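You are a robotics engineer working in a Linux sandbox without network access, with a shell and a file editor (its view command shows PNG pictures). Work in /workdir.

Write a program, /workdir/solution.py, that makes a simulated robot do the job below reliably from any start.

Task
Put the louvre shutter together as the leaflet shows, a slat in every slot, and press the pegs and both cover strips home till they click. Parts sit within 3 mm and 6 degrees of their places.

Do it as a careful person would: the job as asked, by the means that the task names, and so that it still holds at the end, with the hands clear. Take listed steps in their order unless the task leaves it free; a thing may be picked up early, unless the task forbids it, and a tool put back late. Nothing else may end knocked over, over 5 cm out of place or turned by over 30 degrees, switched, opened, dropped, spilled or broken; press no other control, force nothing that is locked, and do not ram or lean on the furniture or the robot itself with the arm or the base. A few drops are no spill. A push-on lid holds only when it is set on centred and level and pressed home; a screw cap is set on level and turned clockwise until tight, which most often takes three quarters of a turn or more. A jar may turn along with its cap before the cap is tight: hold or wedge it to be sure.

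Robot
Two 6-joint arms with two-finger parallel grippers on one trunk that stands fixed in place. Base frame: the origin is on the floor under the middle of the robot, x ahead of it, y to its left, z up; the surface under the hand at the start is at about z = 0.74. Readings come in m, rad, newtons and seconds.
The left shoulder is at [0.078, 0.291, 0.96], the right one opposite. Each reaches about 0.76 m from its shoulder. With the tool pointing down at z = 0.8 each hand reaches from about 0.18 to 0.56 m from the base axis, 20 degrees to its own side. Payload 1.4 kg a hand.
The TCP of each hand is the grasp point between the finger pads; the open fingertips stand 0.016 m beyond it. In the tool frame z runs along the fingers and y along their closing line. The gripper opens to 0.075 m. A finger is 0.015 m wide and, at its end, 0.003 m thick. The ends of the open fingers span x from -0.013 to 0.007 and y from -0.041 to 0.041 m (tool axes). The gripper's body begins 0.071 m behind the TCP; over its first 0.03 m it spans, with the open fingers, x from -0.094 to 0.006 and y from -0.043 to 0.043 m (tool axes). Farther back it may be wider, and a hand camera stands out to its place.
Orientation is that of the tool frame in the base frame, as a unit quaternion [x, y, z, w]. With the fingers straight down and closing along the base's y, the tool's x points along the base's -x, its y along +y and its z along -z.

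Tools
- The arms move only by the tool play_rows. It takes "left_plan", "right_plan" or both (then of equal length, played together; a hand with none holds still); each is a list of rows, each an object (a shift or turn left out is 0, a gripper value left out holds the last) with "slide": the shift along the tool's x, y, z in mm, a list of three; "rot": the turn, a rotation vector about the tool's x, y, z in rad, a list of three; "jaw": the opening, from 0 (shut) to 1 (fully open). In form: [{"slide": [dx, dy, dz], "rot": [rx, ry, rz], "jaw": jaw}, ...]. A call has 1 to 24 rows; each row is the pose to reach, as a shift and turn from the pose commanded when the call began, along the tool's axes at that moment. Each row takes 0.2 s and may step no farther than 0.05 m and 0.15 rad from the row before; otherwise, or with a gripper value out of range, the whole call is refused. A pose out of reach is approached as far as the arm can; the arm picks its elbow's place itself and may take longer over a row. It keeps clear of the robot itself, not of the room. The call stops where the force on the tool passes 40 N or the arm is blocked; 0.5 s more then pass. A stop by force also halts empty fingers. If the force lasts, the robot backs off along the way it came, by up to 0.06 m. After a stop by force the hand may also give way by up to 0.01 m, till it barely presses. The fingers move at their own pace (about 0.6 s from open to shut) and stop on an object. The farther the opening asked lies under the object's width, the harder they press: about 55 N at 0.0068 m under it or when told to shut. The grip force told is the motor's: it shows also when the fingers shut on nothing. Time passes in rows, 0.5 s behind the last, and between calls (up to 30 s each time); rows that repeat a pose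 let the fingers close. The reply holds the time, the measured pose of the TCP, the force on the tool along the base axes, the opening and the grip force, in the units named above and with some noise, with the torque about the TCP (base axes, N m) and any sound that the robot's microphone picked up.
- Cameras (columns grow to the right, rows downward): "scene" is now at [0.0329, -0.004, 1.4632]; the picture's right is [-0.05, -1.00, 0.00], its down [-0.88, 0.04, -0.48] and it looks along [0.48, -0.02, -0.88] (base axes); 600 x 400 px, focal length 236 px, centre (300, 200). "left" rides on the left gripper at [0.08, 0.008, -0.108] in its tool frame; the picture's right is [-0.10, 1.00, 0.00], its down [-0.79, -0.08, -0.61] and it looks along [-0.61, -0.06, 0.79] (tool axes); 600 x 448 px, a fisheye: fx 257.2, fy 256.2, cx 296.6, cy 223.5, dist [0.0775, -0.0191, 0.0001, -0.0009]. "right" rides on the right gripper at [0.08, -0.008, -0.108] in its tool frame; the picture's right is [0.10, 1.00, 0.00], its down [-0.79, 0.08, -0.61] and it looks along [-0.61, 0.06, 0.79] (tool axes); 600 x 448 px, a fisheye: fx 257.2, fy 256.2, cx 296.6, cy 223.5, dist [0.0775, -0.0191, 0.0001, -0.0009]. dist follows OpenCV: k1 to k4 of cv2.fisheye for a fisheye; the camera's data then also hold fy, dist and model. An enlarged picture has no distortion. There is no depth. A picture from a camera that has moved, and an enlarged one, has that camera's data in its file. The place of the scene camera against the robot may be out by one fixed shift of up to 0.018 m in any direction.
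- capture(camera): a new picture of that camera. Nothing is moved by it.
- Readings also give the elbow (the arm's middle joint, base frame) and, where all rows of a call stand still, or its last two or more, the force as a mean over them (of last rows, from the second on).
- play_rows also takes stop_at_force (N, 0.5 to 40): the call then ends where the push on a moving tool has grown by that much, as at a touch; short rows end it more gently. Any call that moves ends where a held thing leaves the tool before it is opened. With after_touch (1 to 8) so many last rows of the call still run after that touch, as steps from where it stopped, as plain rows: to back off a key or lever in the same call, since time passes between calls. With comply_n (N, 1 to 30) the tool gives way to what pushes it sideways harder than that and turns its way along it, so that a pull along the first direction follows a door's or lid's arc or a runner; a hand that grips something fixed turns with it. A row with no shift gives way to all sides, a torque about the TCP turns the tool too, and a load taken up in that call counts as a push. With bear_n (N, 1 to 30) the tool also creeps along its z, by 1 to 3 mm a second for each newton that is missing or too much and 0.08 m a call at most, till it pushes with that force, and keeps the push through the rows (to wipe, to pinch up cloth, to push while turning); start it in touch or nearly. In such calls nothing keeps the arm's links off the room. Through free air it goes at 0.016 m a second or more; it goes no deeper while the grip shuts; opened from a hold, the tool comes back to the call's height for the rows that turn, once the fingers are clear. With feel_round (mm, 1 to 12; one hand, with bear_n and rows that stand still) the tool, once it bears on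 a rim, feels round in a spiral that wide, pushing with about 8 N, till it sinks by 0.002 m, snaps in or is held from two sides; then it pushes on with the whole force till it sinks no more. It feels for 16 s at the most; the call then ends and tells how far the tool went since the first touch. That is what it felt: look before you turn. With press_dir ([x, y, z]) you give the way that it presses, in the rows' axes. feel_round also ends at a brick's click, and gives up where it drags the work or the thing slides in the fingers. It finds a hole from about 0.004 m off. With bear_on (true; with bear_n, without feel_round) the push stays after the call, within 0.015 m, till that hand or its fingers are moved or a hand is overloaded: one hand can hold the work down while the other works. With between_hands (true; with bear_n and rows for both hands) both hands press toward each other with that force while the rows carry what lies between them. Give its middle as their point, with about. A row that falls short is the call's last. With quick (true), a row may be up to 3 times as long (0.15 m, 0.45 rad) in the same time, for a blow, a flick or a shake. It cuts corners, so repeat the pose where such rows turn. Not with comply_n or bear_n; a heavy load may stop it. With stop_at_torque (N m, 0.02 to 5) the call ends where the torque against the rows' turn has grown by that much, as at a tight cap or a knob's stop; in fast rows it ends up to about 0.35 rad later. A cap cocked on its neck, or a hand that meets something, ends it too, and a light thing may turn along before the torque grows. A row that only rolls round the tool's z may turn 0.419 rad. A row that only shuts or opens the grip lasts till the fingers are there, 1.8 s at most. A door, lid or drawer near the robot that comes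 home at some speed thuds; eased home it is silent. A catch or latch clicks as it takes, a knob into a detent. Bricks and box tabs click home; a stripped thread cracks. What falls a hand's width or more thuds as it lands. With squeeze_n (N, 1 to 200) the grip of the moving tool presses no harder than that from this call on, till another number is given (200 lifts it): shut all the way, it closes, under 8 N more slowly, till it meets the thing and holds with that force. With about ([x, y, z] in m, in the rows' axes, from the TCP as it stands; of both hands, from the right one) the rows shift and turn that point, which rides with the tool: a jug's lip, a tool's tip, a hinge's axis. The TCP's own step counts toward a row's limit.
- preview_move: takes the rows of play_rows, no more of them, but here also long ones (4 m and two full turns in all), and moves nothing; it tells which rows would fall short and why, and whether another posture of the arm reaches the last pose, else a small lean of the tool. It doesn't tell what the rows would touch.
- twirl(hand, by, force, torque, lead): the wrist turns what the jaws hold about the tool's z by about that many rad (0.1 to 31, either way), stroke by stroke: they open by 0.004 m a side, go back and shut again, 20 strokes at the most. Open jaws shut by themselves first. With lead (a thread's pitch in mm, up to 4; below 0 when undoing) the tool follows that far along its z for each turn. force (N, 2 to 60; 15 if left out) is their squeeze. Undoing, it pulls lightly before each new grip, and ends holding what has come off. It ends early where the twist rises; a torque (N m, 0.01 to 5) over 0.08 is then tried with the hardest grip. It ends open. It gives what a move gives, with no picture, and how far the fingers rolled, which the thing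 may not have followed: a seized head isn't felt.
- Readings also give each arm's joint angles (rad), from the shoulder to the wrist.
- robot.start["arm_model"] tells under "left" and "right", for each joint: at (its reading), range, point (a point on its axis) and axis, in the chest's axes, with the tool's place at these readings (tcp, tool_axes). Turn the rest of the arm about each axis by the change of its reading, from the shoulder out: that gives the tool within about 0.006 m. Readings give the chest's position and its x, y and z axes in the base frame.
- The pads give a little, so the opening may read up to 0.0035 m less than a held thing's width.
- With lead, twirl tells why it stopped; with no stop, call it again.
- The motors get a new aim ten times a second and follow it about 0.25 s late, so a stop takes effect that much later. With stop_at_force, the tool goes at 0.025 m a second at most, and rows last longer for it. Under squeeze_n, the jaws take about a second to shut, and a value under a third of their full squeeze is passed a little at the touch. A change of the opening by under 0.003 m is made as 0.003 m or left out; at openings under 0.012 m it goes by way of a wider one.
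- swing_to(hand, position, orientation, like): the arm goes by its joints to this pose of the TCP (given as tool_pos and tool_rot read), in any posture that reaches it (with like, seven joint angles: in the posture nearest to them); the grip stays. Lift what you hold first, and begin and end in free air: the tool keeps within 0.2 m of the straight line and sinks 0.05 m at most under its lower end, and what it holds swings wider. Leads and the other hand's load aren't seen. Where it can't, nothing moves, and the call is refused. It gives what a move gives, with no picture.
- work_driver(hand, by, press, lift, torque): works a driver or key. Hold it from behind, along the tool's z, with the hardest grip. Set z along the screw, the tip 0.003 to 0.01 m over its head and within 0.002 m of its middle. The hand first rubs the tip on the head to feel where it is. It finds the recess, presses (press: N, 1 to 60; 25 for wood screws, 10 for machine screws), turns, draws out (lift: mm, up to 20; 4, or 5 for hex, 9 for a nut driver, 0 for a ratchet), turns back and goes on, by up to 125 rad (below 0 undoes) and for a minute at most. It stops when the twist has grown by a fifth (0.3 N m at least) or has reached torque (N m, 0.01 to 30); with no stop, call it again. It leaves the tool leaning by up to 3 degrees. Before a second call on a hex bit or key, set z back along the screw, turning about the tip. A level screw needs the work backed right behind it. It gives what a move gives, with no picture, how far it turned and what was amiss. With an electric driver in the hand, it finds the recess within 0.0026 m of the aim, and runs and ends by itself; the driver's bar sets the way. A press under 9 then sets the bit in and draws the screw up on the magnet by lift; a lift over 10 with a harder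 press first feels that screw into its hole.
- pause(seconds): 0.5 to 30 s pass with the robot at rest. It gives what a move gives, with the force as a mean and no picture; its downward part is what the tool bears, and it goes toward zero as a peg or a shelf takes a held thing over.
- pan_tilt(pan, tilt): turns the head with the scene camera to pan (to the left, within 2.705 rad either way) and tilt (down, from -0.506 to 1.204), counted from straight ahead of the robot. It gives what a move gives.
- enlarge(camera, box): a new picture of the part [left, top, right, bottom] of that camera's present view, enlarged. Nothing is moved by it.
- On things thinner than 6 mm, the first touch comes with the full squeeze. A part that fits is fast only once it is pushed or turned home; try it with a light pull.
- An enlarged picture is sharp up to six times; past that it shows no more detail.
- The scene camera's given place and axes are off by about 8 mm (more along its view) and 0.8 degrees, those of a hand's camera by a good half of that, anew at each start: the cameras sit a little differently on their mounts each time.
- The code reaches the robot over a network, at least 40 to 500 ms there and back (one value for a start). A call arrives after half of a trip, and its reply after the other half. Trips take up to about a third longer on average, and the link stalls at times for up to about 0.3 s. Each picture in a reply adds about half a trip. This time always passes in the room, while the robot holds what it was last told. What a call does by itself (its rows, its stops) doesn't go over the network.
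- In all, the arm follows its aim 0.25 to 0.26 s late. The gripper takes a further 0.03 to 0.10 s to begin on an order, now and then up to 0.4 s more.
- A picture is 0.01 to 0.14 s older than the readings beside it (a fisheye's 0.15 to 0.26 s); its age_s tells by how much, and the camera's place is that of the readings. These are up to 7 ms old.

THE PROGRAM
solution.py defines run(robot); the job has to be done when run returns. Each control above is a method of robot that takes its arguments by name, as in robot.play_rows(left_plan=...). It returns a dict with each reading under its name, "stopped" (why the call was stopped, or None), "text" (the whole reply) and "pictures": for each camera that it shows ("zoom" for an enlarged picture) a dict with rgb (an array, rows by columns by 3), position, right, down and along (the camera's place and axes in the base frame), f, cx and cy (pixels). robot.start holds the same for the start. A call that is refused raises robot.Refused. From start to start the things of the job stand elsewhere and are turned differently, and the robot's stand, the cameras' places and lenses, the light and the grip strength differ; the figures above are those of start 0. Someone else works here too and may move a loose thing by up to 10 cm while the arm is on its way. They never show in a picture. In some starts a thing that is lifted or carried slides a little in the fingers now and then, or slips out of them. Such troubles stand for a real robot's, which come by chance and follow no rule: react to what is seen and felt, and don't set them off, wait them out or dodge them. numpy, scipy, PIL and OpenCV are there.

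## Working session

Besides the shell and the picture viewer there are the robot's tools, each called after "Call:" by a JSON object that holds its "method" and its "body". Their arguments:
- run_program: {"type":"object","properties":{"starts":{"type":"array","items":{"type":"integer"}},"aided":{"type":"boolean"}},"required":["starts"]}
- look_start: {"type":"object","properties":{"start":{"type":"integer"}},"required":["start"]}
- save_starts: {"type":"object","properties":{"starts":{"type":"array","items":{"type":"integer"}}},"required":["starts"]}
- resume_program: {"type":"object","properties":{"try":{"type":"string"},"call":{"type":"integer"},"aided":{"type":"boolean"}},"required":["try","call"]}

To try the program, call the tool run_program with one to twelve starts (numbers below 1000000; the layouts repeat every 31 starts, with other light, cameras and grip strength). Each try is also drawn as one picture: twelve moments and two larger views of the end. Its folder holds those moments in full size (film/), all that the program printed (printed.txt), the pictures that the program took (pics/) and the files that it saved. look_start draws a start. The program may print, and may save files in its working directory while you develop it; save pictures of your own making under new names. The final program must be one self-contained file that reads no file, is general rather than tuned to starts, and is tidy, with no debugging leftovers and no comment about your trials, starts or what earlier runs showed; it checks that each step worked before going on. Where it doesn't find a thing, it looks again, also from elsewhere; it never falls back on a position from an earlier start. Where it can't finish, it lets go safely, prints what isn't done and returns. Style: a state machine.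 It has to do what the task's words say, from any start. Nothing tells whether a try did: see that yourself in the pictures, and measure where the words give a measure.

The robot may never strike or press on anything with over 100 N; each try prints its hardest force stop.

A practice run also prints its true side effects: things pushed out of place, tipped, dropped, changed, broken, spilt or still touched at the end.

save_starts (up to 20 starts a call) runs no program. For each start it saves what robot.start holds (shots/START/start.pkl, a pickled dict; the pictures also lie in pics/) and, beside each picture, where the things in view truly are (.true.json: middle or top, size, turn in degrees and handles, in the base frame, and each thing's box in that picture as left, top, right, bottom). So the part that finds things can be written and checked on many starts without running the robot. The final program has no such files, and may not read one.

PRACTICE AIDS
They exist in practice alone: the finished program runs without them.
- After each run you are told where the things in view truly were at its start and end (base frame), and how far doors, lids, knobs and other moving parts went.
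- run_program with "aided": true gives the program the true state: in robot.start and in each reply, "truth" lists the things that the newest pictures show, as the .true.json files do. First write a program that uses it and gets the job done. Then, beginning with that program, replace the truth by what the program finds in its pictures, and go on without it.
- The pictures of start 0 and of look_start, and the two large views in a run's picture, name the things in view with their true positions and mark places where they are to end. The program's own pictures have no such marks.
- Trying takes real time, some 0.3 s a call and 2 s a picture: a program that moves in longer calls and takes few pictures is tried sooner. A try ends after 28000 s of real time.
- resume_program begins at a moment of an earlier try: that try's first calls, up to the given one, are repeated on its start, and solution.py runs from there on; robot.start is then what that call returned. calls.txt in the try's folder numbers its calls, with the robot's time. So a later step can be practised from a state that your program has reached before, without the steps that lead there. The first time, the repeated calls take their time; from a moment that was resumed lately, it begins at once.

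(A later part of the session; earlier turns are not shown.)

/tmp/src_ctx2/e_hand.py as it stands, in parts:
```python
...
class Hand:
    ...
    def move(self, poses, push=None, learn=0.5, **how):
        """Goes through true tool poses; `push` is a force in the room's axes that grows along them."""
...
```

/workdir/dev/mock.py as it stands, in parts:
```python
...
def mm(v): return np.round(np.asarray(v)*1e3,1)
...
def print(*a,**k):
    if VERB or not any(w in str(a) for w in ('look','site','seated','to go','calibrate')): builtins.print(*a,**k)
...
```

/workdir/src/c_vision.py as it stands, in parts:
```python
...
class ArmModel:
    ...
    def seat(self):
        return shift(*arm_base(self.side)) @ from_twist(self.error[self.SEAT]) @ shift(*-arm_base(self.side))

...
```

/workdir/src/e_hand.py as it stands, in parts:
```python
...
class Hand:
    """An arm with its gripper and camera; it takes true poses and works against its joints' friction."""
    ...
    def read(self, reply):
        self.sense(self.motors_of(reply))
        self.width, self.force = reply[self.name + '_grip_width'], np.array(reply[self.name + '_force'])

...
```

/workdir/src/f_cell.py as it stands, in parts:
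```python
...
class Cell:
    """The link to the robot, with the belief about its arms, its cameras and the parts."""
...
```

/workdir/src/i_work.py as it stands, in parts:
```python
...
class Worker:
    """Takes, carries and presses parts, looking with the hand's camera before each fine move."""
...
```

```bash
cd /workdir && cat src/i_work.py
```

```text
# ---------------------------------------------------------------- the hands' skills

HOVER = 0.07
PRESS = (16, 21, 25, 29, 33)
SHOVED = on_plane(3 * MM, 0.02)
SLID, SWUNG = np.array([2.5, 0, 1, 0, 25, 0]) * MM, np.array([4, 0, 3, 0, 150, 0]) * MM


class Worker:
    """Takes, carries and presses parts, looking with the hand's camera before each fine move."""

    def __init__(self, cell, planner):
        self.cell, self.kit, self.planner = cell, cell.kit, planner

    def travel(self, hand, goal, jaw=None):
        hand.go(self.planner.route(hand, goal), jaw=jaw, hold=2)

    def hover(self, hand, T, jaw=None):
        self.travel(hand, raised(hand.arm.joints_for(T), HOVER), jaw)

    def park(self, hand):
        if np.abs(hand.arm.q - hand.rest).max() > 0.1:
            self.travel(hand, hand.rest)

    def withdraw(self, hand):
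        """Takes a hand out of close quarters by the way it came."""
        way_out, hand.way_out = hand.way_out, None
        if way_out:
            hand.relax()
            hand.line(*way_out, learn=0, hold=2)

    def look(self, hand, parts, around=None):
        """Tells for each part whether the hand's camera sees it where it is believed to be."""
        view = self.cell.hand_view(hand, around)
        SEEN.clear()  #dbg
        seen = {part: self.cell.see(view, part) for part in parts}
        print(NCALL[0], hand.name[0], 'look', *SEEN)  #dbg
        return seen

    def check_grip(self, hand):
        if not hand.holds():
            raise Setback(f'the {hand.held.name} is not in the fingers')

    def find_held(self, hand, view, landmarks=()):
        """Looks at a part that may have slid in the fingers; if that does not explain the picture, it has swung."""
        part, belief = hand.held, self.cell.belief
        self.check_grip(hand)
        hand.doubt_grip(SLID)
        score, cov = self.cell.fit(view, part).score, belief.cov.copy()
        if score < 0.75:
            hand.doubt_grip(SWUNG)
            print('swung?', round(score, 2), round(self.cell.fit(view, part).score, 2))  #dbg
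            if self.cell.fit(view, part).score < max(score + 0.15, 0.7):
                belief.cov = cov
        SEEN.clear()  #dbg
        seen = {body: self.cell.see(view, body) for body in [part, *landmarks]}
        print(NCALL[0], hand.name[0], 'look held' if view.camera is hand.camera else 'look SCENE', *SEEN)  #dbg
        return seen

    def calibrate(self, hand):
        """Finds the errors of an arm and its camera from a first look at the bars."""
        self.cell.find_fingers(hand)
        bars = [bar for bar in self.kit.bars if bar.known()]
        for y in (0.1, 0.2, 0.0):
            self.travel(hand, hand.arm.joints_for(tool_down(0, (0.42, y * hand.side, 0.88))))
            view = self.cell.hand_view(hand)
            fits = sorted((self.cell.fit(view, bar) for bar in bars), key=lambda fit: -fit.score * fit.count ** 0.5)
            SEEN.clear()  #dbg
            seen = [self.cell.see(view, fit.body, 0.6) for fit in fits if fit.count > 30]
            print(NCALL[0], 'calibrate', *SEEN)  #dbg
            hand.calibrated = seen.count(True) > 1
            if hand.calibrated:
                return
        raise Setback(f'the {hand.name} camera does not find the bars')

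    def neighbours(self, part):
        """The part and those next to it, to steady the belief before the part itself is looked at."""
        mates = [p for p in self.kit.carried_by(part.parent) if part.parent and p is not part]
        mates.sort(key=lambda p: norm((p.world() - part.world())[:3, 3]))
        return [part.parent] * (part.parent is self.kit.holder) + [part] + mates[:2]

    def landmarks(self, seat):
        """What shows where a seat is."""
        return sorted((part for part in self.kit.bars if part.seat), key=lambda part: part is not seat.host)

    @staticmethod
    def surroundings(part, margin):
        """Points round a peg, for an enlarged picture; larger parts need none."""
        if part.name == 'peg':
            return apply(part.world(), block(part.shape.half + margin * np.array([1, 1, 0.3])))
        return None

    def grasp(self, move):
        hand, part, grasp = move.hand, move.part, move.grasp

        def goal(out):
            return part.world() @ grasp.taken @ shift(z=-out)

        clear = (31 if part.bulky else 17) * MM
        self.hover(hand, goal(clear), grasp.opening)
        seen = self.look(hand, self.neighbours(part))[part]
        for _ in range(3):
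            if seen:
                hand.line(goal(clear + 7 * MM), goal(clear), hold=2)
                seen = self.look(hand, [part], self.surroundings(part, 22 * MM))[part]
            if not seen:
                self.kit.lose(part)
                raise Setback(f'the {part.name} is not where it was')
            hand.way_out = [goal(clear)]
            hand.line(goal(clear - 2 * MM), goal(0), pace=6 * MM, learn=0)
            miss = twist(goal(0), hand.tool())
            say(hand, 'at grasp', mm(miss))  #dbg
            if norm(miss[:3]) < 5 * MM:
                break
            part.doubt(on_plane(2 * MM, 0.01))
        else:
            raise Setback(f'the fingers do not get round the {part.name}')
        hand.grip(SHUT)
        part.origin = part.parent, part.T @ grasp.turn
        part.put(hand.arm, inv(grasp.held @ from_twist(miss * (1, 0, 1, 0, 1, 0))), np.zeros(6))
        hand.held, hand.way_out = part, None
        hand.doubt_grip(np.array([1.2, 0.3, 0.8 + 10 * abs(grasp.roll), 8, 15, 5]) * MM)

    def fetch(self, move):
        hand, part = move.hand, move.part
        self.grasp(move)
        if not part.seat:
            hand.line(shift(z=26 * MM) @ hand.tool(), pace=7 * MM)
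        self.check_grip(hand)
        if part.name == 'strip':
            self.look(hand, [part])

    def release(self, hand, parent, T, sigma):
        """Lets the held part go, believing it at a pose, and draws the fingers back."""
        part, opening = hand.held, hand.span() + (7 if hand.held.name == 'slat' else 12) * MM
        hand.relax()
        part.place(parent, T, sigma)
        hand.held = hand.way_out = None
        hand.grip(opening)
        hand.line(hand.tool() @ shift(z=-(36 if part.bulky else 20) * MM), learn=0, hold=2)

    def lay(self, hand, target):
        """Lays the held part down on the bench."""
        part = hand.held

        def goal(up):
            return shift(z=up) @ target @ inv(part.T)

        self.hover(hand, goal(20 * MM))
        self.find_held(hand, self.cell.hand_view(hand))
        hand.line(goal(15 * MM), goal(6 * MM))
        hand.line(goal(0), pace=4 * MM, force=-(1.5 + part.weight) * EZ, learn=0)
        say(hand, 'laid', mm(twist(goal(0), hand.tool())))  #dbg
        moved = part.world() @ inv(target)
        T = flat(*part.world()[:2, 3], target[2, 3], yaw_of(moved)) @ pose(target[:3, :3])
        self.release(hand, None, T, np.zeros(6))
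        part.shoved(SHOVED)
        if not self.look(hand, [part])[part]:
            self.kit.lose(part)
            raise Setback(f'the {part.name} is not where it was laid')

    def draw(self, move):
        """Slides the rack along by one of its slats."""
        hand, slat, rack = move.hand, move.part, self.kit.rack
        way, lift = (move.target - slat.world())[:3, 3], shift(z=3 * MM)
        self.grasp(move)
        start = hand.tool()
        try:
            self.check_grip(hand)
            hand.line(lift @ start, shift(*way) @ lift @ start, pace=8 * MM, force=1.5 * unit(way), learn=0, hold=2)
        finally:
            moved = unit(way) * (unit(way) @ (hand.tool() - start)[:3, 3])
            say(hand, 'drawn', mm(way), mm((hand.tool() - start)[:3, 3]))  #dbg
            self.kit.drawn -= moved[0]
            rack.place(None, shift(*moved) @ rack.world(), SHOVED)
            self.release(hand, rack, rack.world() @ slat.origin[1], Kit.IN_RACK)
        if not self.look(hand, self.neighbours(slat))[slat]:
            raise Setback('the slat rack is not where it was drawn')

    def rake(self, move):
        """Draws a bar nearer with the back of a finger that lies on its far edge."""
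        hand, bar = move.hand, move.part
        way = (move.target - bar.world())[:3, 3]

        def goal(up):
            return shift(z=up) @ bar.world() @ move.grasp.taken

        self.hover(hand, goal(20 * MM), SHUT)
        if not self.look(hand, [bar])[bar]:
            self.kit.lose(bar)
            raise Setback(f'the {bar.name} is not where it was')
        hand.line(goal(22 * MM), goal(12 * MM))
        hand.way_out = [goal(25 * MM)]
        hand.line(goal(0), pace=4 * MM, force=-2.5 * EZ, learn=0)
        say(hand, 'on the edge', mm((hand.tool() - goal(0))[:3, 3]))  #dbg
        hand.line(shift(*way) @ goal(0), pace=6 * MM, force=(1 + bar.weight) * unit(way) - 2.5 * EZ, learn=0)
        say(hand, 'raked', mm(way), mm((hand.tool() - goal(0))[:3, 3]))  #dbg
        moved = unit(way) * (unit(way) @ (hand.tool() - goal(0))[:3, 3])
        bar.place(None, shift(*moved) @ bar.world(), on_plane(8 * MM, 0.08))
        hand.way_out = [shift(z=25 * MM) @ hand.tool()]
        self.withdraw(hand)
        if not self.look(hand, [bar])[bar]:
            self.kit.lose(bar)
            raise Setback(f'the {bar.name} is not where it was drawn')

    def touch(self, hand, part, local, landmarks):
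        """Sets the shut fingers on a part."""
        def goal(out):
            return part.world() @ local @ shift(z=-out)

        self.hover(hand, goal(12 * MM), SHUT)
        if self.look(hand, landmarks)[landmarks[0]] is False:
            raise Setback(f'the {landmarks[0].name} is not where it was')
        hand.line(goal(14 * MM), goal(6 * MM))
        hand.way_out = [goal(22 * MM)]
        hand.line(goal(4 * MM), goal(-3 * MM), pace=4 * MM, learn=0)

    def brace(self, hand, seat, bulks):
        """Holds the first stile down with a hand's fingertips, if the other arm leaves room for it."""
        cost, local = self.planner.bracing(hand, seat, self.kit.layout(self.cell.other(hand).held), bulks)
        print('brace', round(cost, 1), mm(local[:3, 3]))  #dbg
        if np.isfinite(cost):
            self.touch(hand, seat.host, local, self.landmarks(seat))
            hand.push(hand.tool(), -22 * EZ)
            say(hand, 'braced', mm(twist(seat.host.world() @ local, hand.tool())))  #dbg
            seat.host.doubt(on_plane(1.5 * MM, 0.008))
        return bool(np.isfinite(cost))

    def tamp(self, seat, x, forces, most_proud):
        """Presses on a part with the fingertips, ever harder till it snaps; tells how far it stood out at first."""
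        part, layout, snaps = seat.part, self.kit.layout(), self.cell.snaps
        spot = shift(x, 0, part.shape.half[2])
        yaws = (0, np.pi) if part.name == 'slat' else ALL_ROUND
        options = [(*self.planner.fingering(hand, part.world(), spot[None], np.zeros(1), layout, yaws=yaws), hand)
                   for hand in self.cell.hands]
        cost, local, hand = min(options, key=lambda option: option[0])
        if np.isinf(cost):
            raise Setback(f'no hand gets at the {part.name}')
        self.park(self.cell.other(hand))
        self.touch(hand, part, local, self.landmarks(seat) + [part])
        home, heights = self.kit.seat_pose(seat) @ seat.turn @ local, []

        def proud():
            return (apply(home, FINGERTIP * EZ) - apply(hand.tool(), FINGERTIP * EZ)) @ seat.direction()

        for force in forces:
            if self.cell.snaps == snaps and min(heights, default=0) < most_proud:
                hand.push(shift(*(3 * MM - proud()) * seat.direction()) @ home, force * seat.direction())
                heights.append(proud())
                say(hand, 'tamped', force, mm(proud()), mm(twist(home, hand.tool())))  #dbg
        seat.snaps += self.cell.snaps - snaps
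        height = min(height for height, force in zip(heights, forces) if force < 26)
        self.withdraw(hand)
        self.settle(seat, 0 if seat.snaps else height)
        self.look(hand, self.landmarks(seat) + [part])
        print('   to go', mm(self.kit.to_go(seat, part)))  #dbg
        return height

    def settle(self, seat, proud):
        """Believes a part in its seat, about that far out."""
        sigma = np.abs(seat.outside(2 * MM + max(proud, 0) / 2)[:3, 3]) + 0.6 * MM
        T = self.kit.seat_pose(seat) @ seat.outside(max(proud, 0)) @ seat.turn
        seat.part.place(seat.host, T, np.r_[sigma, 0.005, 0.005, 0.012])


Knack = collections.namedtuple('Knack', 'bite light firm short rock')
KNACKS = {'rail': Knack(6 * MM, 4, 6, 0.0, (0, 0.025, 0.012)),
          'stile': Knack(6 * MM, 5, 7, 0.0, (0.025, 0, 0.004)),
          'peg': Knack(6 * MM, 4, 5, 4 * MM, (0, 0, 0.15)),
          'slat': Knack(10 * MM, 0, 3.5, 0.0, (0, 0, 0)),
          'strip': Knack(5.5 * MM, 4, 5, 3 * MM, (0.02, 0, 0.008))}


class Fitting:
    """Brings the part that a hand holds into a seat.

    Its knack tells how deep it is once it has surely entered, the pushes (N) for entering and for
    going on, how far short of home the fingers may leave it, and how to rock it when it sticks.
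    """
    RAIL_PLAY = np.array([0.4, 0.5, 0, 0, 0, 7]) * MM
    PROBES = np.array([0, 0, 0, 1.8, -1.8, 3.5, -3.5]) * MM

    def __init__(self, worker, move):
        self.worker, self.kit, self.cell = worker, worker.kit, worker.cell
        self.hand, self.seat, self.part = move.hand, move.seat, move.part
        self.knack, self.eyes, self.bias = KNACKS[self.part.name], [self.hand], np.zeros(3)
        self.level = self.part in self.kit.bars
        self.bearing = (1 + self.part.weight) * self.level
        ends = self.part.grasps.turns
        off = inv(self.kit.seat_pose(self.seat)) @ (self.part.world() if self.part.seat else move.target)
        self.seat.turn = ends[(ends * off).sum((1, 2)).argmax()]

    def run(self):
        if self.part.seat:
            self.brace()
            self.send_home()
            return self.let_go()
        self.arrive()
        self.brace()
        for attempt, probe in enumerate(self.PROBES):
            self.line_up(probe)
            if self.enter() and self.send_home():
                return self.let_go()
            self.back_off(second_opinion=attempt > 0)
        raise Setback(f'the {self.part.name} does not enter its seat')

    def goal(self, out, rock=0):
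        """The tool's pose with the part that far out; a slight lean is let be, as mending it stirs up friction."""
        part, seat = self.part, self.seat
        T = shift(*self.bias) @ self.kit.seat_pose(seat, bool(part.seat)) @ seat.outside(out) @ seat.turn
        most = np.array([0.012, 0.01, min(0.25 * MM / part.shape.half[0], 0.012)]) * (0.4 if part.seat else 1)
        lean, foot = np.clip(twist(T, part.world())[3:], -most, most), shift(z=-part.shape.half[2])
        return T @ foot @ turn(*lean + rock * np.array(self.knack.rock)) @ inv(foot) @ inv(part.T)

    def to_go(self):
        return self.kit.to_go(self.seat, self.part)

    def shoved(self, share=1.0):
        """Allows for what a push may have moved."""
        first = self.kit.stiles[0]
        first.doubt(share * SHOVED)
        for rail in self.kit.rails if self.level else ():
            if rail.parent is first:
                rail.doubt(share * self.RAIL_PLAY)

    def landmarks(self):
        return [bar for bar in self.worker.landmarks(self.seat) if bar is not self.part]

    def look(self):
        for eye in self.eyes:
            self.worker.look(eye, [self.part] + self.landmarks(), self.worker.surroundings(self.part, 35 * MM))

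    def viewpoint(self, T):
        """The tool pose nearest to T, across the stiles, where the held part's near end shows before the bench."""
        hand, part, across = self.hand, self.part, self.seat.host.world()[:3, 1]
        box = block(part.shape.half)
        end = apply(part.T, box[box[:, 0] * part.T[0, 0] > 0])
        wood = [(p.shape, U) for p, U in self.kit.layout(part).items() if {'slat'} != {p.name, part.name} <= PALE]
        for aside in sorted(np.arange(-60, 61, 5) * MM, key=abs):
            U = shift(*aside * across) @ T
            eye = apply(U, hand.mount[:3, 3])
            rays = unit(apply(U, end) - eye)
            if (leeway(hand.arm.rough_joints(U)) > 0.1
                    and all(np.isinf(first_hit(eye, rays, shape, W, 6 * MM)).all() for shape, W in wood)):
                return U
        return T

    def arrive(self, second_opinion=False):
        """Looks at the part and its seat from a little above it, on request with the scene camera as well."""
        hand, seat, worker = self.hand, self.seat, self.worker
        q = raised(hand.arm.joints_for(shift(z=25 * MM * self.level) @ self.goal(seat.depth + 8 * MM)), HOVER)
        if self.part.name in ('slat', 'strip'):
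            q = hand.arm.joints_for(self.viewpoint(hand.arm.pose_at(q)))
        worker.travel(hand, q)
        if worker.find_held(hand, self.cell.hand_view(hand), self.landmarks())[seat.host] is False:
            raise Setback(f'the {seat.host.name} is not where it was')
        if second_opinion:
            view = self.cell.scene_view(apply(self.part.world(), block(self.part.shape.half + 30 * MM)))
            worker.find_held(hand, view, self.landmarks())

    def brace(self):
        hand, other = self.hand, self.cell.other(self.hand)
        if self.level:
            bulks = [hand.bulk(T) for T in (None, self.goal(self.seat.depth), self.goal(0))]
            self.eyes += [other] * self.worker.brace(other, self.seat, bulks)
            if not self.part.seat:
                hand.line(shift(z=8 * MM) @ self.goal(self.seat.depth + 11 * MM))

    def line_up(self, probe):
        """Brings the part before the mouth; a slat comes in a little low, where its slot's floor guides it."""
        hand, way, slat = self.hand, self.seat.direction(), self.part.name == 'slat'
        ready, low = self.seat.depth + (6 if slat else 4) * MM, unit(np.cross(np.cross(EZ, way), way)) * slat
        self.bias = probe * unit(np.cross(hand.tool()[:3, 1], way)) * (not self.level) + 0.6 * MM * low
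        for _ in range(3):
            hand.line(self.goal(ready + 7 * MM), self.goal(ready), pace=7 * MM, learn=0.5 * (not self.level), hold=2)
            self.look()
            say(hand, 'ready', mm(twist(self.goal(ready), hand.tool())))  #dbg
            miss = (hand.tool() - self.goal(ready))[:3, 3] * (1, 1, not self.level)
            if norm(np.cross(miss, way)) < (1.6 if slat else 1.3) * MM:
                break
        hand.way_out = [self.goal(ready), shift(z=25 * MM) @ self.goal(ready)]

    def slide(self, until, most, stuck=False):
        """Slides the part on; where it sticks, rocks it and pushes harder, up to a limit.

        Bars slide on the bench, which brings them to the height of their mates.
        """
        hand, way = self.hand, self.seat.direction()
        stiffness, force, stride = 1 / (hand.give(way) ** 2 @ STIFFNESS), 0.3 * self.bearing, 15 * MM
        for _ in range(14):
            before = self.to_go()
            if before < until + MM:
                return True
            aim, rocked = max(before - stride, until - MM), stuck or not any(self.knack.rock)
            rocks = (1, -1, 1, -1, 0) if stuck and any(self.knack.rock) else (0,)
            hand.line(self.goal(before - MM), *(self.goal(aim, rock) for rock in rocks),
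                      force=force * way - self.bearing * EZ, pace=4 * MM, learn=0)
            after = self.to_go()
            say(hand, 'slide', round(force, 1), len(rocks), mm(after), mm(twist(self.goal(after), hand.tool())))  #dbg
            stuck = before - after < max(0.4 * (before - aim), 0.7 * MM)
            if stuck and rocked and force >= most:
                break
            force = np.clip(force + max(0.6 * stiffness * (after - aim), 1.2 * stuck), 0, most)
            stride = MM if stuck else np.clip(2 * (before - after), 3 * MM, 15 * MM if force < most or not most else 4 * MM)
        return self.to_go() < until + MM

    def enter(self):
        inside = self.seat.depth - self.knack.bite
        if not self.slide(max(inside - 2 * MM, 3 * MM), self.knack.light) or self.level:
            self.shoved()
            self.look()
        if self.to_go() < inside:
            self.seat.fill(self.part)
        return self.to_go() < inside

    def back_off(self, second_opinion):
        self.worker.check_grip(self.hand)
        if self.part.seat:
            self.seat.vacate()
        self.hand.line(self.goal(self.seat.depth + 8 * MM), pace=6 * MM, learn=0)
        self.shoved(0.5)
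        if self.level or (self.part.name == 'peg' and not second_opinion):
            self.hand.doubt_grip(SLID / 2)
        else:
            self.arrive(second_opinion)

    def send_home(self):
        """Pushes the part as far as the fingers can take it; beside a rail they cannot follow a slat."""
        hand, seat, way, snaps = self.hand, self.seat, self.seat.direction(), self.cell.snaps
        short = 21 * MM if seat is self.kit.slat_seats[-1] else self.knack.short
        self.bias = self.bias / 3
        self.slide(short, self.knack.firm)
        if self.level:
            self.square_up()
        for force in PRESS[:4] if seat.name == 'peg' else ():
            if self.cell.snaps == snaps:
                hand.push(self.goal(max(self.to_go() - 3 * MM, 0)), force * way)
                say(hand, 'pressed', force, mm(self.to_go()), mm(twist(self.goal(0), hand.tool())))  #dbg
        seat.snaps += self.cell.snaps - snaps
        return seat.name != 'slat' or self.to_go() < short + 10 * MM

    def square_up(self):
        """The first stile gives way a little under the push, so the joint is looked at and mended."""
        for _ in range(4):
            self.hand.line(self.goal(self.to_go()), force=-self.bearing * EZ, pace=4 * MM, learn=0, hold=2)
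            self.shoved()
            self.look()
            say(self.hand, 'square', mm(self.to_go()), mm(self.kit.skew(self.seat, self.part)))  #dbg
            if self.to_go() < MM and self.kit.skew(self.seat, self.part) < 0.005:
                return
            self.slide(-0.5 * MM, self.knack.firm, stuck=True)

    def let_go(self):
        hand, seat, part, worker = self.hand, self.seat, self.part, self.worker
        left = self.to_go()
        if len(self.eyes) > 1:
            hand.relax()
            worker.withdraw(self.eyes[1])
        worker.release(hand, seat.host, part.world(), SHOVED)
        worker.settle(seat, left)
        self.shoved(0.6)
        seen = [worker.look(eye, self.landmarks() + [part])[part] for eye in self.eyes]
        print('   seated', part.name, mm(left), mm(twist(seat.host.world() @ seat.local @ seat.turn, part.world())))  #dbg
        if False in seen and True not in seen and not seat.snaps:
            self.kit.lose(part)
            raise Setback(f'the {part.name} is not seen in its seat')
```

```bash
cd /workdir && cat src/j_job.py dev/hooks.py dev/mock.py dev/t13.py dev/lib.py
```

```text
# ---------------------------------------------------------------- the job

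class Job:
    """The state machine: each state is a method that does its work and returns the next state."""
    MOST_SETBACKS = 7
    TAMPS = {'peg': [(0, PRESS)] * 5, 'slat': [(0, (2, 3, 4)), (0, (3, 5, 7))],
             'strip': [(0, PRESS[:3]), (0, PRESS[:4]), (40 * MM, PRESS[:4]), (-40 * MM, PRESS[:4]), (0, PRESS)]}

    def __init__(self, robot):
        self.cell = Cell(robot)
        self.kit, self.hands = self.cell.kit, self.cell.hands
        self.planner = self.worker = self.site = self.seat = self.move = None
        self.setbacks = collections.Counter()

    def run(self, state):
        while state:
            try:
                state = state()
            except (Setback, self.cell.robot.Refused, np.linalg.LinAlgError) as trouble:
                print(f'Setback: {trouble}')
                self.setbacks[self.seat] += 1
                state = self.recover if self.setbacks[self.seat] <= self.MOST_SETBACKS else None

    def clear_view(self):
        """Takes the arms out of the scene camera's view, the left one straight back, as a wall stands beside it."""
        left, right = self.hands
        start, rest = forward(left.side, left.aim), forward(left.side, left.rest)
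        left.play([inverse(left.side, between(start, rest, share)) for share in np.linspace(0.1, 1, 10)])
        right.play([right.rest])
        self.cell.call('pan_tilt', pan=-0.08, tilt=1.0)
        self.cell.call('pause', seconds=0.5)
        return self.survey

    def survey(self):
        self.planner = Planner(self.cell, Survey(self.cell).bench)
        self.worker = Worker(self.cell, self.planner)
        return self.search

    def search(self):
        missing = [part.name for part in self.kit.pieces if not part.known()]
        if missing:
            raise Setback('not found: ' + ', '.join(missing))
        return self.prepare

    def prepare(self):
        for hand in self.hands:
            if not hand.calibrated:
                self.worker.calibrate(hand)
                self.worker.park(hand)
        if self.kit.seats[0].part:
            return self.choose
        self.site, self.move = self.planner.choose_site()
        return self.begin if self.move else self.choose

    def choose(self):
        self.seat = seat = next((seat for seat in self.kit.seats if not seat.done), None)
        if seat is None:
            return None
        if seat.part:
            return self.inspect
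        if self.kit.seats[0].part:
            self.site = self.kit.stiles[0].world()
        hand = next((hand for hand in self.hands if hand.held), None)
        if hand:
            self.move = self.planner.going_on(hand, self.kit.layout(hand.held), self.site, seat)
        else:
            self.move = self.planner.next_move(self.kit.layout(), self.site, seat)
        return self.begin

    def begin(self):
        if not self.move:
            raise Setback(f'no hand can bring a {self.seat.name} to its place')
        self.worker.park(self.cell.other(self.move.hand))
        if self.move.skill in ('lay', 'insert') and not self.move.hand.held:
            self.worker.fetch(self.move)
        return getattr(self, self.move.skill)

    def rake(self):
        self.worker.rake(self.move)
        return self.choose

    def draw(self):
        self.worker.draw(self.move)
        return self.choose

    def lay(self):
        move = self.move
        self.worker.lay(move.hand, move.target)
        if move.seat:
            move.seat.fill(move.part)
        return self.choose

    def insert(self):
        Fitting(self.worker, self.move).run()
        return self.choose

    def inspect(self):
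        """Judges how a part sits: it is done, or its joint has to be mended, or it has to be pressed home."""
        seat, part = self.seat, self.seat.part
        gap, skew = self.kit.to_go(seat, part), self.kit.skew(seat, part)
        print('   inspect', part.name, mm(gap), mm(skew), seat.snaps, seat.presses)  #dbg
        if part not in self.kit.bars:
            seat.done = gap < 2.5 * MM if part.name == 'slat' else seat.snaps > 0
            return self.choose if seat.done else self.press_home
        seat.done, seat.presses = seat.presses > 1 or (gap < 1.5 * MM and skew < 0.012), seat.presses + 1
        return self.choose if seat.done else self.mend(seat)

    def mend(self, seat):
        """Plans to take a bar where it sits and push it home once more."""
        self.move = self.planner.transfer(seat.part, self.kit.layout(), self.kit.seat_pose(seat), seat)
        return self.begin if self.move else self.choose

    def press_home(self):
        """A peg that stays far out meets a joint that is not shut; a slat or strip that does so has missed its seat."""
        seat, tamps = self.seat, self.TAMPS[self.seat.name]
        most_proud = {'peg': np.inf, 'slat': 30 * MM, 'strip': 4.5 * MM}[seat.name]
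        proud = self.worker.tamp(seat, *tamps[min(seat.presses, len(tamps) - 1)], most_proud)
        seat.presses += 1
        home = proud < 3 * MM if seat.name == 'slat' else proud < 1.3 * MM and seat.presses >= len(tamps)
        seat.done = home or seat.snaps > 0
        if seat.done:
            return self.choose
        if seat.name == 'peg' and seat.presses == 2:
            return self.mend(self.kit.frame_seats[-1])
        if seat.presses < len(tamps) and proud < most_proud:
            return self.choose
        if seat.name != 'peg':
            self.kit.lose(seat.part)
        raise Setback(f'the {seat.name} does not go home')

    def recover(self):
        """Frees the hands and parks them. What has entered its seat is left there; a bar is laid back."""
        hands = sorted(self.hands, key=lambda hand: not hand.held) if self.worker else []
        for hand in hands:
            part = hand.held
            if part and part.seat:
                proud = self.kit.to_go(part.seat, part)
                self.worker.release(hand, part.seat.host, part.world(), SHOVED)
                self.worker.settle(part.seat, proud)
            elif part and not hand.holds():
                hand.held = None
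                self.kit.lose(part)
                on_drop(self, hand, part)  #dbg
            self.worker.withdraw(hand)
        for hand in reversed(hands):
            if hand.held and hand.held.bulky:
                self.worker.lay(hand, hand.held.origin[1])
            self.worker.park(hand)
        return self.survey


def run(robot):
    job = Job(robot)
    job.run(job.clear_view)


# ======== dev hooks
import pickle, time
np.set_printoptions(precision=4, suppress=True, linewidth=170)
WALL=[0,0]; SEEN=[]; LOG=[]; CALLS=[]; NCALL=[0]
def _clean(r): return {k:v for k,v in r.items() if k not in('pictures','arm_model')}
_call=Cell.call
def call(self,control,**a):
    t0=time.time(); r=_call(self,control,**a); NCALL[0]+=1; WALL[0]+=time.time()-t0
    CALLS.append(dict(n=NCALL[0],wall=time.time()-t0,control=control,a=a,r=_clean(r),q={H.name:H.arm.q.copy() for H in self.hands}))
    if r.get('heard'): print(f"[{NCALL[0]}] SOUND",r.get('heard'))
    if r['stopped']: print(f"[{NCALL[0]}] STOP {r['stopped'][:150]}")
    if 'out of reach' in r['text']: print(f"[{NCALL[0]}] SHORT",[l[50:] for l in r['text'].splitlines() if 'out of reach' in l])
    return r
Cell.call=call
_picture=Cell.picture
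def picture(self,camera,box=None):
    t0=time.time(); p=_picture(self,camera,box); NCALL[0]+=1; WALL[1]+=time.time()-t0
    pickle.dump(dict(n=NCALL[0],tag=str(NCALL[0]),cam=camera,box=box,pic=p,r=CALLS[-1]['r'] if CALLS else None),_LOG); _LOG.flush(); return p
Cell.picture=picture
def dump():
    print('wall calls/pics',np.round(WALL),'cpu',round(time.process_time()))
    pickle.dump(CALLS,open('calls.pkl','wb'))
import sys,types,builtins,traceback
_OUT=open('out.txt','w',buffering=1); _LOG=open('logs.pkl','wb')
def print(*a,**k): builtins.print(*a,**k,file=_OUT)
def _alias():
    m=types.ModuleType('<run_path>'); m.__dict__.update(globals()); sys.modules['<run_path>']=m
def say(h,*tag):
    print(NCALL[0],h.name[0],*tag,'F',np.round(h.force,1),'w',round(h.width*1e3,1))
def mm(v): return np.round(np.asarray(v)*1e3,1)
def save_state(j):
    _alias(); c=j.cell; r=c.robot; c.robot=None; o=c.overview; c.overview=None
    pickle.dump((j,NCALL[0]),open(f'state_{NCALL[0]}.pkl','wb')); c.robot=r; c.overview=o
_choose=Job.choose
def choose(self):
    for s in self.kit.seats:
        if self.setbacks[s]>=SKIP and not s.done and s not in self.kit.frame_seats and not any(h.held for h in self.hands): s.done=True; print('SKIPPED',s.name)
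    n=sum(s.done for s in self.kit.seats)
    if n in (17,19) and n not in REVIEWED: REVIEWED.append(n); review(self)
    if n>=UNTIL or time.time()-T0>BUDGET: return None
    seat=next((s for s in self.kit.seats if not s.done),None)
    if seat and not seat.part: save_state(self)
    return _choose(self)
Job.choose=choose
REVIEWED=[]
def review(j):
    for h in j.hands: j.worker.park(h)
    k=j.kit; v=j.cell.scene_view(apply(k.stiles[0].world()@FRAME_BOX[0],block(FRAME_BOX[1]))); k.stiles[0].doubt(SHOVED)
    fits=[]
    for s in k.seats:
        if s.part:
            if s.name in('slat','peg','strip'): s.part.doubt(np.r_[0,0,2e-3,0,0.02*(s.name!='peg'),0])
            SEEN.clear(); j.cell.see(v,s.part); fits.append(SEEN[0]+f'>{k.to_go(s,s.part)*1e3:.1f}')
    print(NCALL[0],'REVIEW',*fits)
_begin=Job.begin
def begin(self):
    m=self.move
    if m:
        g=m.grasp; extra=('roll',g.roll,'taken',mm(g.taken[:3,3]),'lean',np.round(g.taken[:2,2],2)) if g else ('held',)
        print(f'=== {NCALL[0]} t={CALLS[-1]["r"]["time"] if CALLS else 0} wall={time.time()-T0:.0f} seat',self.kit.seats.index(self.seat or self.kit.seats[0]),m.hand.name,m.part.name,'mend' if m.part.seat else m.skill+'!'*(m.skill=='lay' and not m.seat),round(m.cost,1),*extra)
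    return _begin(self)
Job.begin=begin
T0=time.time()
def run(robot):
    try:
        if RESUME:
            _alias(); j,NCALL[0]=pickle.load(open(RESUME,'rb')); j.cell.robot=robot; j.cell.scene_view(); j.run(j.choose)
        else:
            j=Job(robot); j.run(j.clear_view)
        print('END',[int(s.done) for s in j.kit.seats])
    except Exception: print(traceback.format_exc())
    dump()

def on_drop(j,hand,part):
    print('DROP',part.name,mm(part.world()[:3,3]))
_search=Job.search
def search(j):
    c,w=j.cell,j.worker
    for part in list(j.kit.pieces):
        if not part.found and part.origin:
            P=part.world(); at=np.r_[P[:2,3],BAR_Z]; views=[c.scene_view(at+block((.15,.15,.02)))]
            truth=[c.robot.capture(camera='scene').get('truth')]; NCALL[0]+=1
            hand=j.move.hand
            try:
                w.travel(hand,hand.arm.joints_for(tool_down(0,at+(0,0,.11))),OPENING); views.append(c.hand_view(hand)); truth.append(c.robot.capture(camera=hand.name).get('truth')); NCALL[0]+=1; w.park(hand)
            except Setback as e: print(e)
            _alias(); r=c.robot; c.robot=None; pickle.dump((j,part,views,truth),open(f'drop_{NCALL[0]}.pkl','wb')); c.robot=r
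            if part.origin[0] is not None:
                part.put(*part.origin,on_plane(.002,.02)); part.found=c.see(views[0],part,.7)
                print('RESCUE back in place',part.found)
                if not part.found:
                    part.put(None,shift(2,2,0),on_plane(.002,.02)); j.kit.pieces.remove(part); part.name='lost'; j.seat.done=True; print('SKIPPED',j.seat.name)
    return _search(j)
Job.search=search
exec(open('/workdir/dev/lib.py').read())
VERB='-v' in sys.argv
def say(h,*tag):
    if VERB: print(NCALL[0],h.name[0],*tag)
def mm(v): return np.round(np.asarray(v)*1e3,1)
import builtins
def print(*a,**k):
    if VERB or not any(w in str(a) for w in ('look','site','seated','to go','calibrate')): builtins.print(*a,**k)
class Fake:
    class Refused(Exception): pass
    def __init__(s,c): s.c=c; s.T={h.name:forward(h.side,h.aim) for h in c.hands}; s.w={h.name:h.width for h in c.hands}; s.t=0; s.near=1
    def reply(s):
        r=dict(text='',stopped=None,time=s.t)
        for h in s.c.hands:
            q=inverse(h.side,s.T[h.name]); r[h.name+'_joint angles']=np.insert(q,2,0); r[h.name+'_tool_pos']=s.T[h.name][:3,3]; r[h.name+'_grip_width']=s.w[h.name]; r[h.name+'_force']=np.zeros(3)
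        return r
    def play_rows(s,**a):
        NCALL[0]+=1
        for h in s.c.hands:
            rows=a.get(h.name+'_plan')
            if rows:
                assert len(rows)<=24; o=s.T[h.name]; s.t+=.2*len(rows)+.8
                for r in rows:
                    T=o@from_twist(np.r_[np.array(r['slide'])*MM,r['rot']]); d=twist(s.T[h.name],T); assert norm(d[:3])<.05 and norm(d[3:])<.15,d
                    s.T[h.name]=T; q=inverse(h.side,T)
                    if leeway(q)<0: print('LIMIT',h.name,q)
                    if 'jaw' in r:
                        s.w[h.name]=r['jaw']*OPENING
                        if r['jaw']==0 and 'squeeze_n' in a: s.w[h.name]=2*J.move.part.shape.half[1]
        return s.reply()
    def pause(s,**a): return s.reply()
    def pan_tilt(s,**a): return s.reply()
Cell.hand_view=lambda s,h,p=None:None
Cell.see=lambda s,v,b,least=0:True
Hand.FRICTION=np.zeros(6)
Hand.FLEX=Hand.BACKLASH=np.zeros(6)
_drive=Hand.drive
def drive(s,goals,force=0*EZ,**how):
    give=s.give(force); give*=s.MOST_YIELD/max(np.abs(give).max(),s.MOST_YIELD); q=goals[-1]+give
    if leeway(q)<0: print('PUSH LIMIT',s.name,force.round(1),q)
    return _drive(s,goals,-s.weight()*EZ,**how)
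Hand.drive=drive
for s in [int(a) for a in sys.argv[1:] if a.isdigit()]:
    c0=pickle.load(open(f'/tmp/surv{s}.pkl','rb')); st=pickle.load(open(f'/workdir/shots/{s}/start.pkl','rb'))
    J=Job(types.SimpleNamespace(start=st)); c=J.cell
    for a,b in zip(J.kit.parts,c0.kit.parts): a.T,a.found=b.T,b.found
    for h in c.hands: h.aim=h.motors=h.rest.copy(); h.arm.read(h.rest.copy()); h.calibrated=True
    c.robot=Fake(c); J.planner=Planner(c,c0.bench); J.worker=Worker(c,J.planner); print('== start',s)
    state=J.prepare
    try:
        while state:
            state=state()
            if state==J.fetch: m=J.move; print(f'seat {J.kit.seats.index(J.seat)} t={c.robot.t:.0f} n={NCALL[0]}',m.hand.name,m.part.name,bool(m.seat),round(m.cost,1),'roll',m.roll,mm(m.held[:3,3]),'pitch',np.round(-m.held[0,2],2))
    except Setback as e: print('SETBACK',e)
exec(open('/workdir/dev/lib.py').read())
def picture_of(c,P,site,layout):
    im=np.zeros(GRID.shape[:2]+(3,),np.uint8); b=c.bench
    im[b.room>0]=(60,100,60); im[b.to_low==0]=(120,120,120); im[b.to_tall==0]=(200,60,60)
    for p,T in layout.items(): cv2.fillConvexPoly(im,outline(apply(T,block(p.shape.half))),(230,200,120) if p.grasps else (110,70,40))
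    for p,T in layout.items():
        if p.grasps: cv2.fillConvexPoly(im,outline(apply(T,block(p.shape.half))),(230,200,120))
    if site is not None:
        for s in c.kit.frame_seats: cv2.polylines(im,[outline(apply(site@s.local,block(c.kit.suiting(s)[0].shape.half)))],True,(0,255,255) if s.depth else (255,0,255))
    return np.ascontiguousarray(im.transpose(1,0,2)[::-1,::-1])[60:]
def fresh(s):
    c0=pickle.load(open(f'/tmp/surv{s}.pkl','rb')); st=pickle.load(open(f'/workdir/shots/{s}/start.pkl','rb'))
    J=Job(types.SimpleNamespace(start=st)); c=J.cell
    for a,b in zip(J.kit.parts,c0.kit.parts): a.T,a.found=b.T,b.found
    for h in c.hands: h.aim=h.motors=h.rest.copy(); h.arm.read(h.rest.copy()); h.calibrated=True
    c.bench=c0.bench; J.planner=Planner(c,c0.bench); J.worker=Worker(c,J.planner); return J
if __name__=='__main__':
  for s in map(int,sys.argv[1:]):
    J=fresh(s); c,P,K=J.cell,J.planner,J.kit; t=time.time(); lay=K.layout(); print('== start',s,'front %.3f left %.3f'%(c.bench.front,c.bench.left_edge))
    try:
        site,m=P.choose_site()
        if m: print('NUDGE',(m.target-m.part.world())[:2,3]); m.part.place(None,m.target,np.zeros(6))
    except Setback as e: print('ERR',repr(e)); site=None
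    cv2.imwrite(f'/tmp/site{s}.png',picture_of(c,P,site,lay)[...,::-1]); o=[]
    if site is not None:
        seats=list(K.seats)
        for _ in range(34):
            m=P.next_move(K.layout(),site,seats[0])
            if not m: o.append('FAIL:'+seats.pop(0).name)
            else:
                d=(m.target-m.part.world())[:3,3]
                o.append(f"{m.hand.name[0].upper()}{m.part.name[:2]}{'' if m.seat else '*'+m.skill+'(%d)'%(norm(d)*1e3*np.sign(d[0]))}:{m.cost:.1f}")
                if m.skill=='draw': K.rack.T=shift(*d)@K.rack.T; K.drawn-=d[0]
                else: m.part.place(None,m.target,np.zeros(6))
                if m.seat: seats.pop(0).fill(m.part)
            if not seats: break
    print(' '.join(o),f'{time.time()-t:.0f}s',flush=True)
import glob,pickle,sys,time,json
for _f in sorted(glob.glob('/workdir/src/*.py')): exec(compile(open(_f).read(),_f,'exec'))
SEEN=[]; NCALL=[0]
np.set_printoptions(precision=4,suppress=True,linewidth=170)
def save(ims,cols=1,fn='/tmp/a.png'):
    w=max(i.shape[1] for i in ims); rows=[]
    for k in range(0,len(ims),cols):
        h=max(i.shape[0] for i in ims[k:k+cols]); r=np.zeros((h,w*cols,3),np.uint8)
        for j,i in enumerate(ims[k:k+cols]): r[:i.shape[0],j*w:j*w+i.shape[1]]=np.clip(i,0,255) if i.ndim==3 else np.clip(i,0,255)[...,None]
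        rows.append(r)
    cv2.imwrite(fn,np.vstack(rows)[...,::-1])
def log_of(s): return pickle.load(open(f'/workdir/runs/{"011" if s<10 else "012"}_start{s}/log.pkl','rb'))
def draw_fit(im,f,sc=1,col=(0,255,0)):
    if len(f.edges)<1: return im
    px,n,J=f.project(f.offset); w,s=f.measure(px,n,3)
    for u,a,b in zip(px,w,s): cv2.circle(im,tuple(np.round((u+.5)*sc-.5).astype(int).tolist()),1 if sc>1 else 0,col if b>0 and abs(a)<1 else (255,0,0),-1)
    return im
def rectify(v,T,ax,lim,res,at=0):
    a=np.arange(lim[0],lim[1],res); b=np.arange(lim[2],lim[3],res)[::-1]
    X=np.full((len(b),len(a),3),float(at)); X[...,ax[0]]=a[None]; X[...,ax[1]]=b[:,None]
    u=v.project(apply(T,X)); im=cv2.remap(v.rgb,u[...,0].astype(np.float32),u[...,1].astype(np.float32),cv2.INTER_CUBIC)
    return np.clip(im,0,255).astype(np.uint8),a,b
def grid(im,a,b,step=.005):
    im=im.copy()
    for x in np.arange(np.ceil(a.min()/step),a.max()/step):
        i=int(np.argmin(abs(a-x*step))); im[::4,i]=(0,255,255) if x%2==0 else (0,120,255)
        if x%2==0: cv2.putText(im,f'{x*step*1000:.0f}',(i+1,10),0,.35,(255,255,255))
    for y in np.arange(np.ceil(b.min()/step),b.max()/step):
        i=int(np.argmin(abs(b-y*step))); im[i,::4]=(0,255,255) if y%2==0 else (0,120,255)
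        if y%2==0: cv2.putText(im,f'{y*step*1000:.0f}',(1,i-1),0,.35,(255,255,255))
    return im
import types
def load_state(fn):
    m=types.ModuleType('<run_path>'); m.__dict__.update(globals()); sys.modules['<run_path>']=m
    return pickle.load(open(fn,'rb'))[0]
def log_at(run):
    import os
    if os.path.exists(f'/workdir/runs/{run}/log.pkl'): return {l['n']:l for l in pickle.load(open(f'/workdir/runs/{run}/log.pkl','rb'))}
    f=open(f'/workdir/runs/{run}/logs.pkl','rb'); o={}
    while True:
        try: l=pickle.load(f); o[l['n']]=l
        except EOFError: return o
COLS=[(255,0,0),(0,160,0),(0,0,255),(220,140,0),(160,0,200),(0,170,170),(0,0,0)]
def scatter(series,xl,yl,title='',size=300,line=False):
    im=np.full((size,size,3),255,np.uint8)
    def P(x,y): return int((x-xl[0])/(xl[1]-xl[0])*size),int(size-(y-yl[0])/(yl[1]-yl[0])*size)
    cv2.line(im,P(xl[0],0),P(xl[1],0),(200,200,200)); cv2.line(im,P(0,yl[0]),P(0,yl[1]),(200,200,200)); cv2.rectangle(im,(0,0),(size-1,size-1),(0,0,0))
    for c,(x,y) in zip(itertools.cycle(COLS),series):
        for a,b in zip(x,y):
            if np.isfinite(a+b): cv2.circle(im,P(a,b),2,c,-1)
    cv2.putText(im,f'{title} x{xl} y{yl}',(3,12),0,.38,(0,0,0)); return im
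```

```bash
cd /workdir && nproc && python3 - <<'E'
import re
s=open('dev/mock.py').read()
s=s.replace("if r['jaw']==0 and 'squeeze_n' in a: s.w[h.name]=2*J.move.part.shape.half[1]","if r['jaw']==0 and GRASPING: s.w[h.name]=2*J.move.part.shape.half[1]")
s=s.replace("Hand.FRICTION=np.zeros(6)","""Cell.scene_view=lambda s,p=None:None
Cell.fit=lambda s,v,b:types.SimpleNamespace(score=1.0,count=100)
GRASPING=[]
_grasp=Worker.grasp
def grasp(s,m):
    _grip=Hand.grip
    def grip(h,o):
        GRASPING.append(1); r=_grip(h,o); GRASPING.clear(); return r
    Hand.grip=grip
    try: _grasp(s,m)
    finally: Hand.grip=_grip
Worker.grasp=grasp
_tamp=Worker.tamp
def tamp(s,seat,*a):
    r=_tamp(s,seat,*a); seat.snaps+=1; return r
Worker.tamp=tamp
Hand.FRICTION=np.zeros(6)""")
s=s.replace("""if state==J.fetch: m=J.move; print(f'seat {J.kit.seats.index(J.seat)} t={c.robot.t:.0f} n={NCALL[0]}',m.hand.name,m.part.name,bool(m.seat),round(m.cost,1),'roll',m.roll,mm(m.held[:3,3]),'pitch',np.round(-m.held[0,2],2))""",
"""if state==J.begin and J.move: m=J.move; print(f'seat {J.kit.seats.index(J.seat or J.kit.seats[0])} t={c.robot.t:.0f} n={NCALL[0]}',m.skill,m.hand.name,m.part.name,bool(m.seat),round(m.cost,1))""")
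open('dev/mock.py','w').write(s)
E
for s in 10 13 18; do (timeout 500 python3 dev/mock.py $s > /tmp/mock$s.txt 2>&1 &) ; done; sleep 100; tail -n 40 /tmp/mock10.txt /tmp/mock13.txt /tmp/mock18.txt; python3 dev/t13.py 0 >/dev/null; ls /tmp/site*.png
```

```text
2
==> /tmp/mock10.txt <==
== start 10
SITE [45]
seat 0 t=0 n=0 rake right rail False 1.8
seat 0 t=17 n=7 lay right rail False 3.7
Traceback (most recent call last):
  File "/workdir/dev/mock.py", line 68, in <module>
    state=state()
  File "/workdir/src/j_job.py", line 90, in lay
    self.worker.lay(move.hand, move.target)
    ~~~~~~~~~~~~~~~^^^^^^^^^^^^^^^^^^^^^^^^
  File "/workdir/src/i_work.py", line 152, in lay
    self.find_held(hand, self.cell.hand_view(hand))
    ~~~~~~~~~~~~~~^^^^^^^^^^^^^^^^^^^^^^^^^^^^^^^^^
  File "/workdir/src/i_work.py", line 59, in find_held
    print(NCALL[0], hand.name[0], 'look held' if view.camera is hand.camera else 'look SCENE', *SEEN)  #dbg
                                                 ^^^^^^^^^^^
AttributeError: 'NoneType' object has no attribute 'camera'

==> /tmp/mock13.txt <==
== start 13
SITE [56]
seat 0 t=0 n=0 rake right rail False 3.3
route [-0.01  -0.008 -0.005 -0.023 -0.084]
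seat 0 t=17 n=7 lay right rail False 2.7
Traceback (most recent call last):
  File "/workdir/dev/mock.py", line 68, in <module>
    state=state()
  File "/workdir/src/j_job.py", line 90, in lay
    self.worker.lay(move.hand, move.target)
    ~~~~~~~~~~~~~~~^^^^^^^^^^^^^^^^^^^^^^^^
  File "/workdir/src/i_work.py", line 152, in lay
    self.find_held(hand, self.cell.hand_view(hand))
    ~~~~~~~~~~~~~~^^^^^^^^^^^^^^^^^^^^^^^^^^^^^^^^^
  File "/workdir/src/i_work.py", line 59, in find_held
    print(NCALL[0], hand.name[0], 'look held' if view.camera is hand.camera else 'look SCENE', *SEEN)  #dbg
                                                 ^^^^^^^^^^^
AttributeError: 'NoneType' object has no attribute 'camera'

==> /tmp/mock18.txt <==
== start 18
SITE [176, 176, 56]
seat 0 t=0 n=0 lay right peg holder False 2.4
Traceback (most recent call last):
  File "/workdir/dev/mock.py", line 68, in <module>
    state=state()
  File "/workdir/src/j_job.py", line 90, in lay
    self.worker.lay(move.hand, move.target)
    ~~~~~~~~~~~~~~~^^^^^^^^^^^^^^^^^^^^^^^^
  File "/workdir/src/i_work.py", line 152, in lay
    self.find_held(hand, self.cell.hand_view(hand))
    ~~~~~~~~~~~~~~^^^^^^^^^^^^^^^^^^^^^^^^^^^^^^^^^
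  File "/workdir/src/i_work.py", line 59, in find_held
    print(NCALL[0], hand.name[0], 'look held' if view.camera is hand.camera else 'look SCENE', *SEEN)  #dbg
                                                 ^^^^^^^^^^^
AttributeError: 'NoneType' object has no attribute 'camera'
/tmp/site0.png
/tmp/site1.png
/tmp/site10.png
/tmp/site11.png
/tmp/site12.png
/tmp/site13.png
/tmp/site14.png
/tmp/site15.png
/tmp/site16.png
/tmp/site17.png
/tmp/site18.png
/tmp/site19.png
/tmp/site2.png
/tmp/site3.png
/tmp/site4.png
/tmp/site5.png
/tmp/site6.png
/tmp/site7.png
/tmp/site8.png
/tmp/site9.png
```

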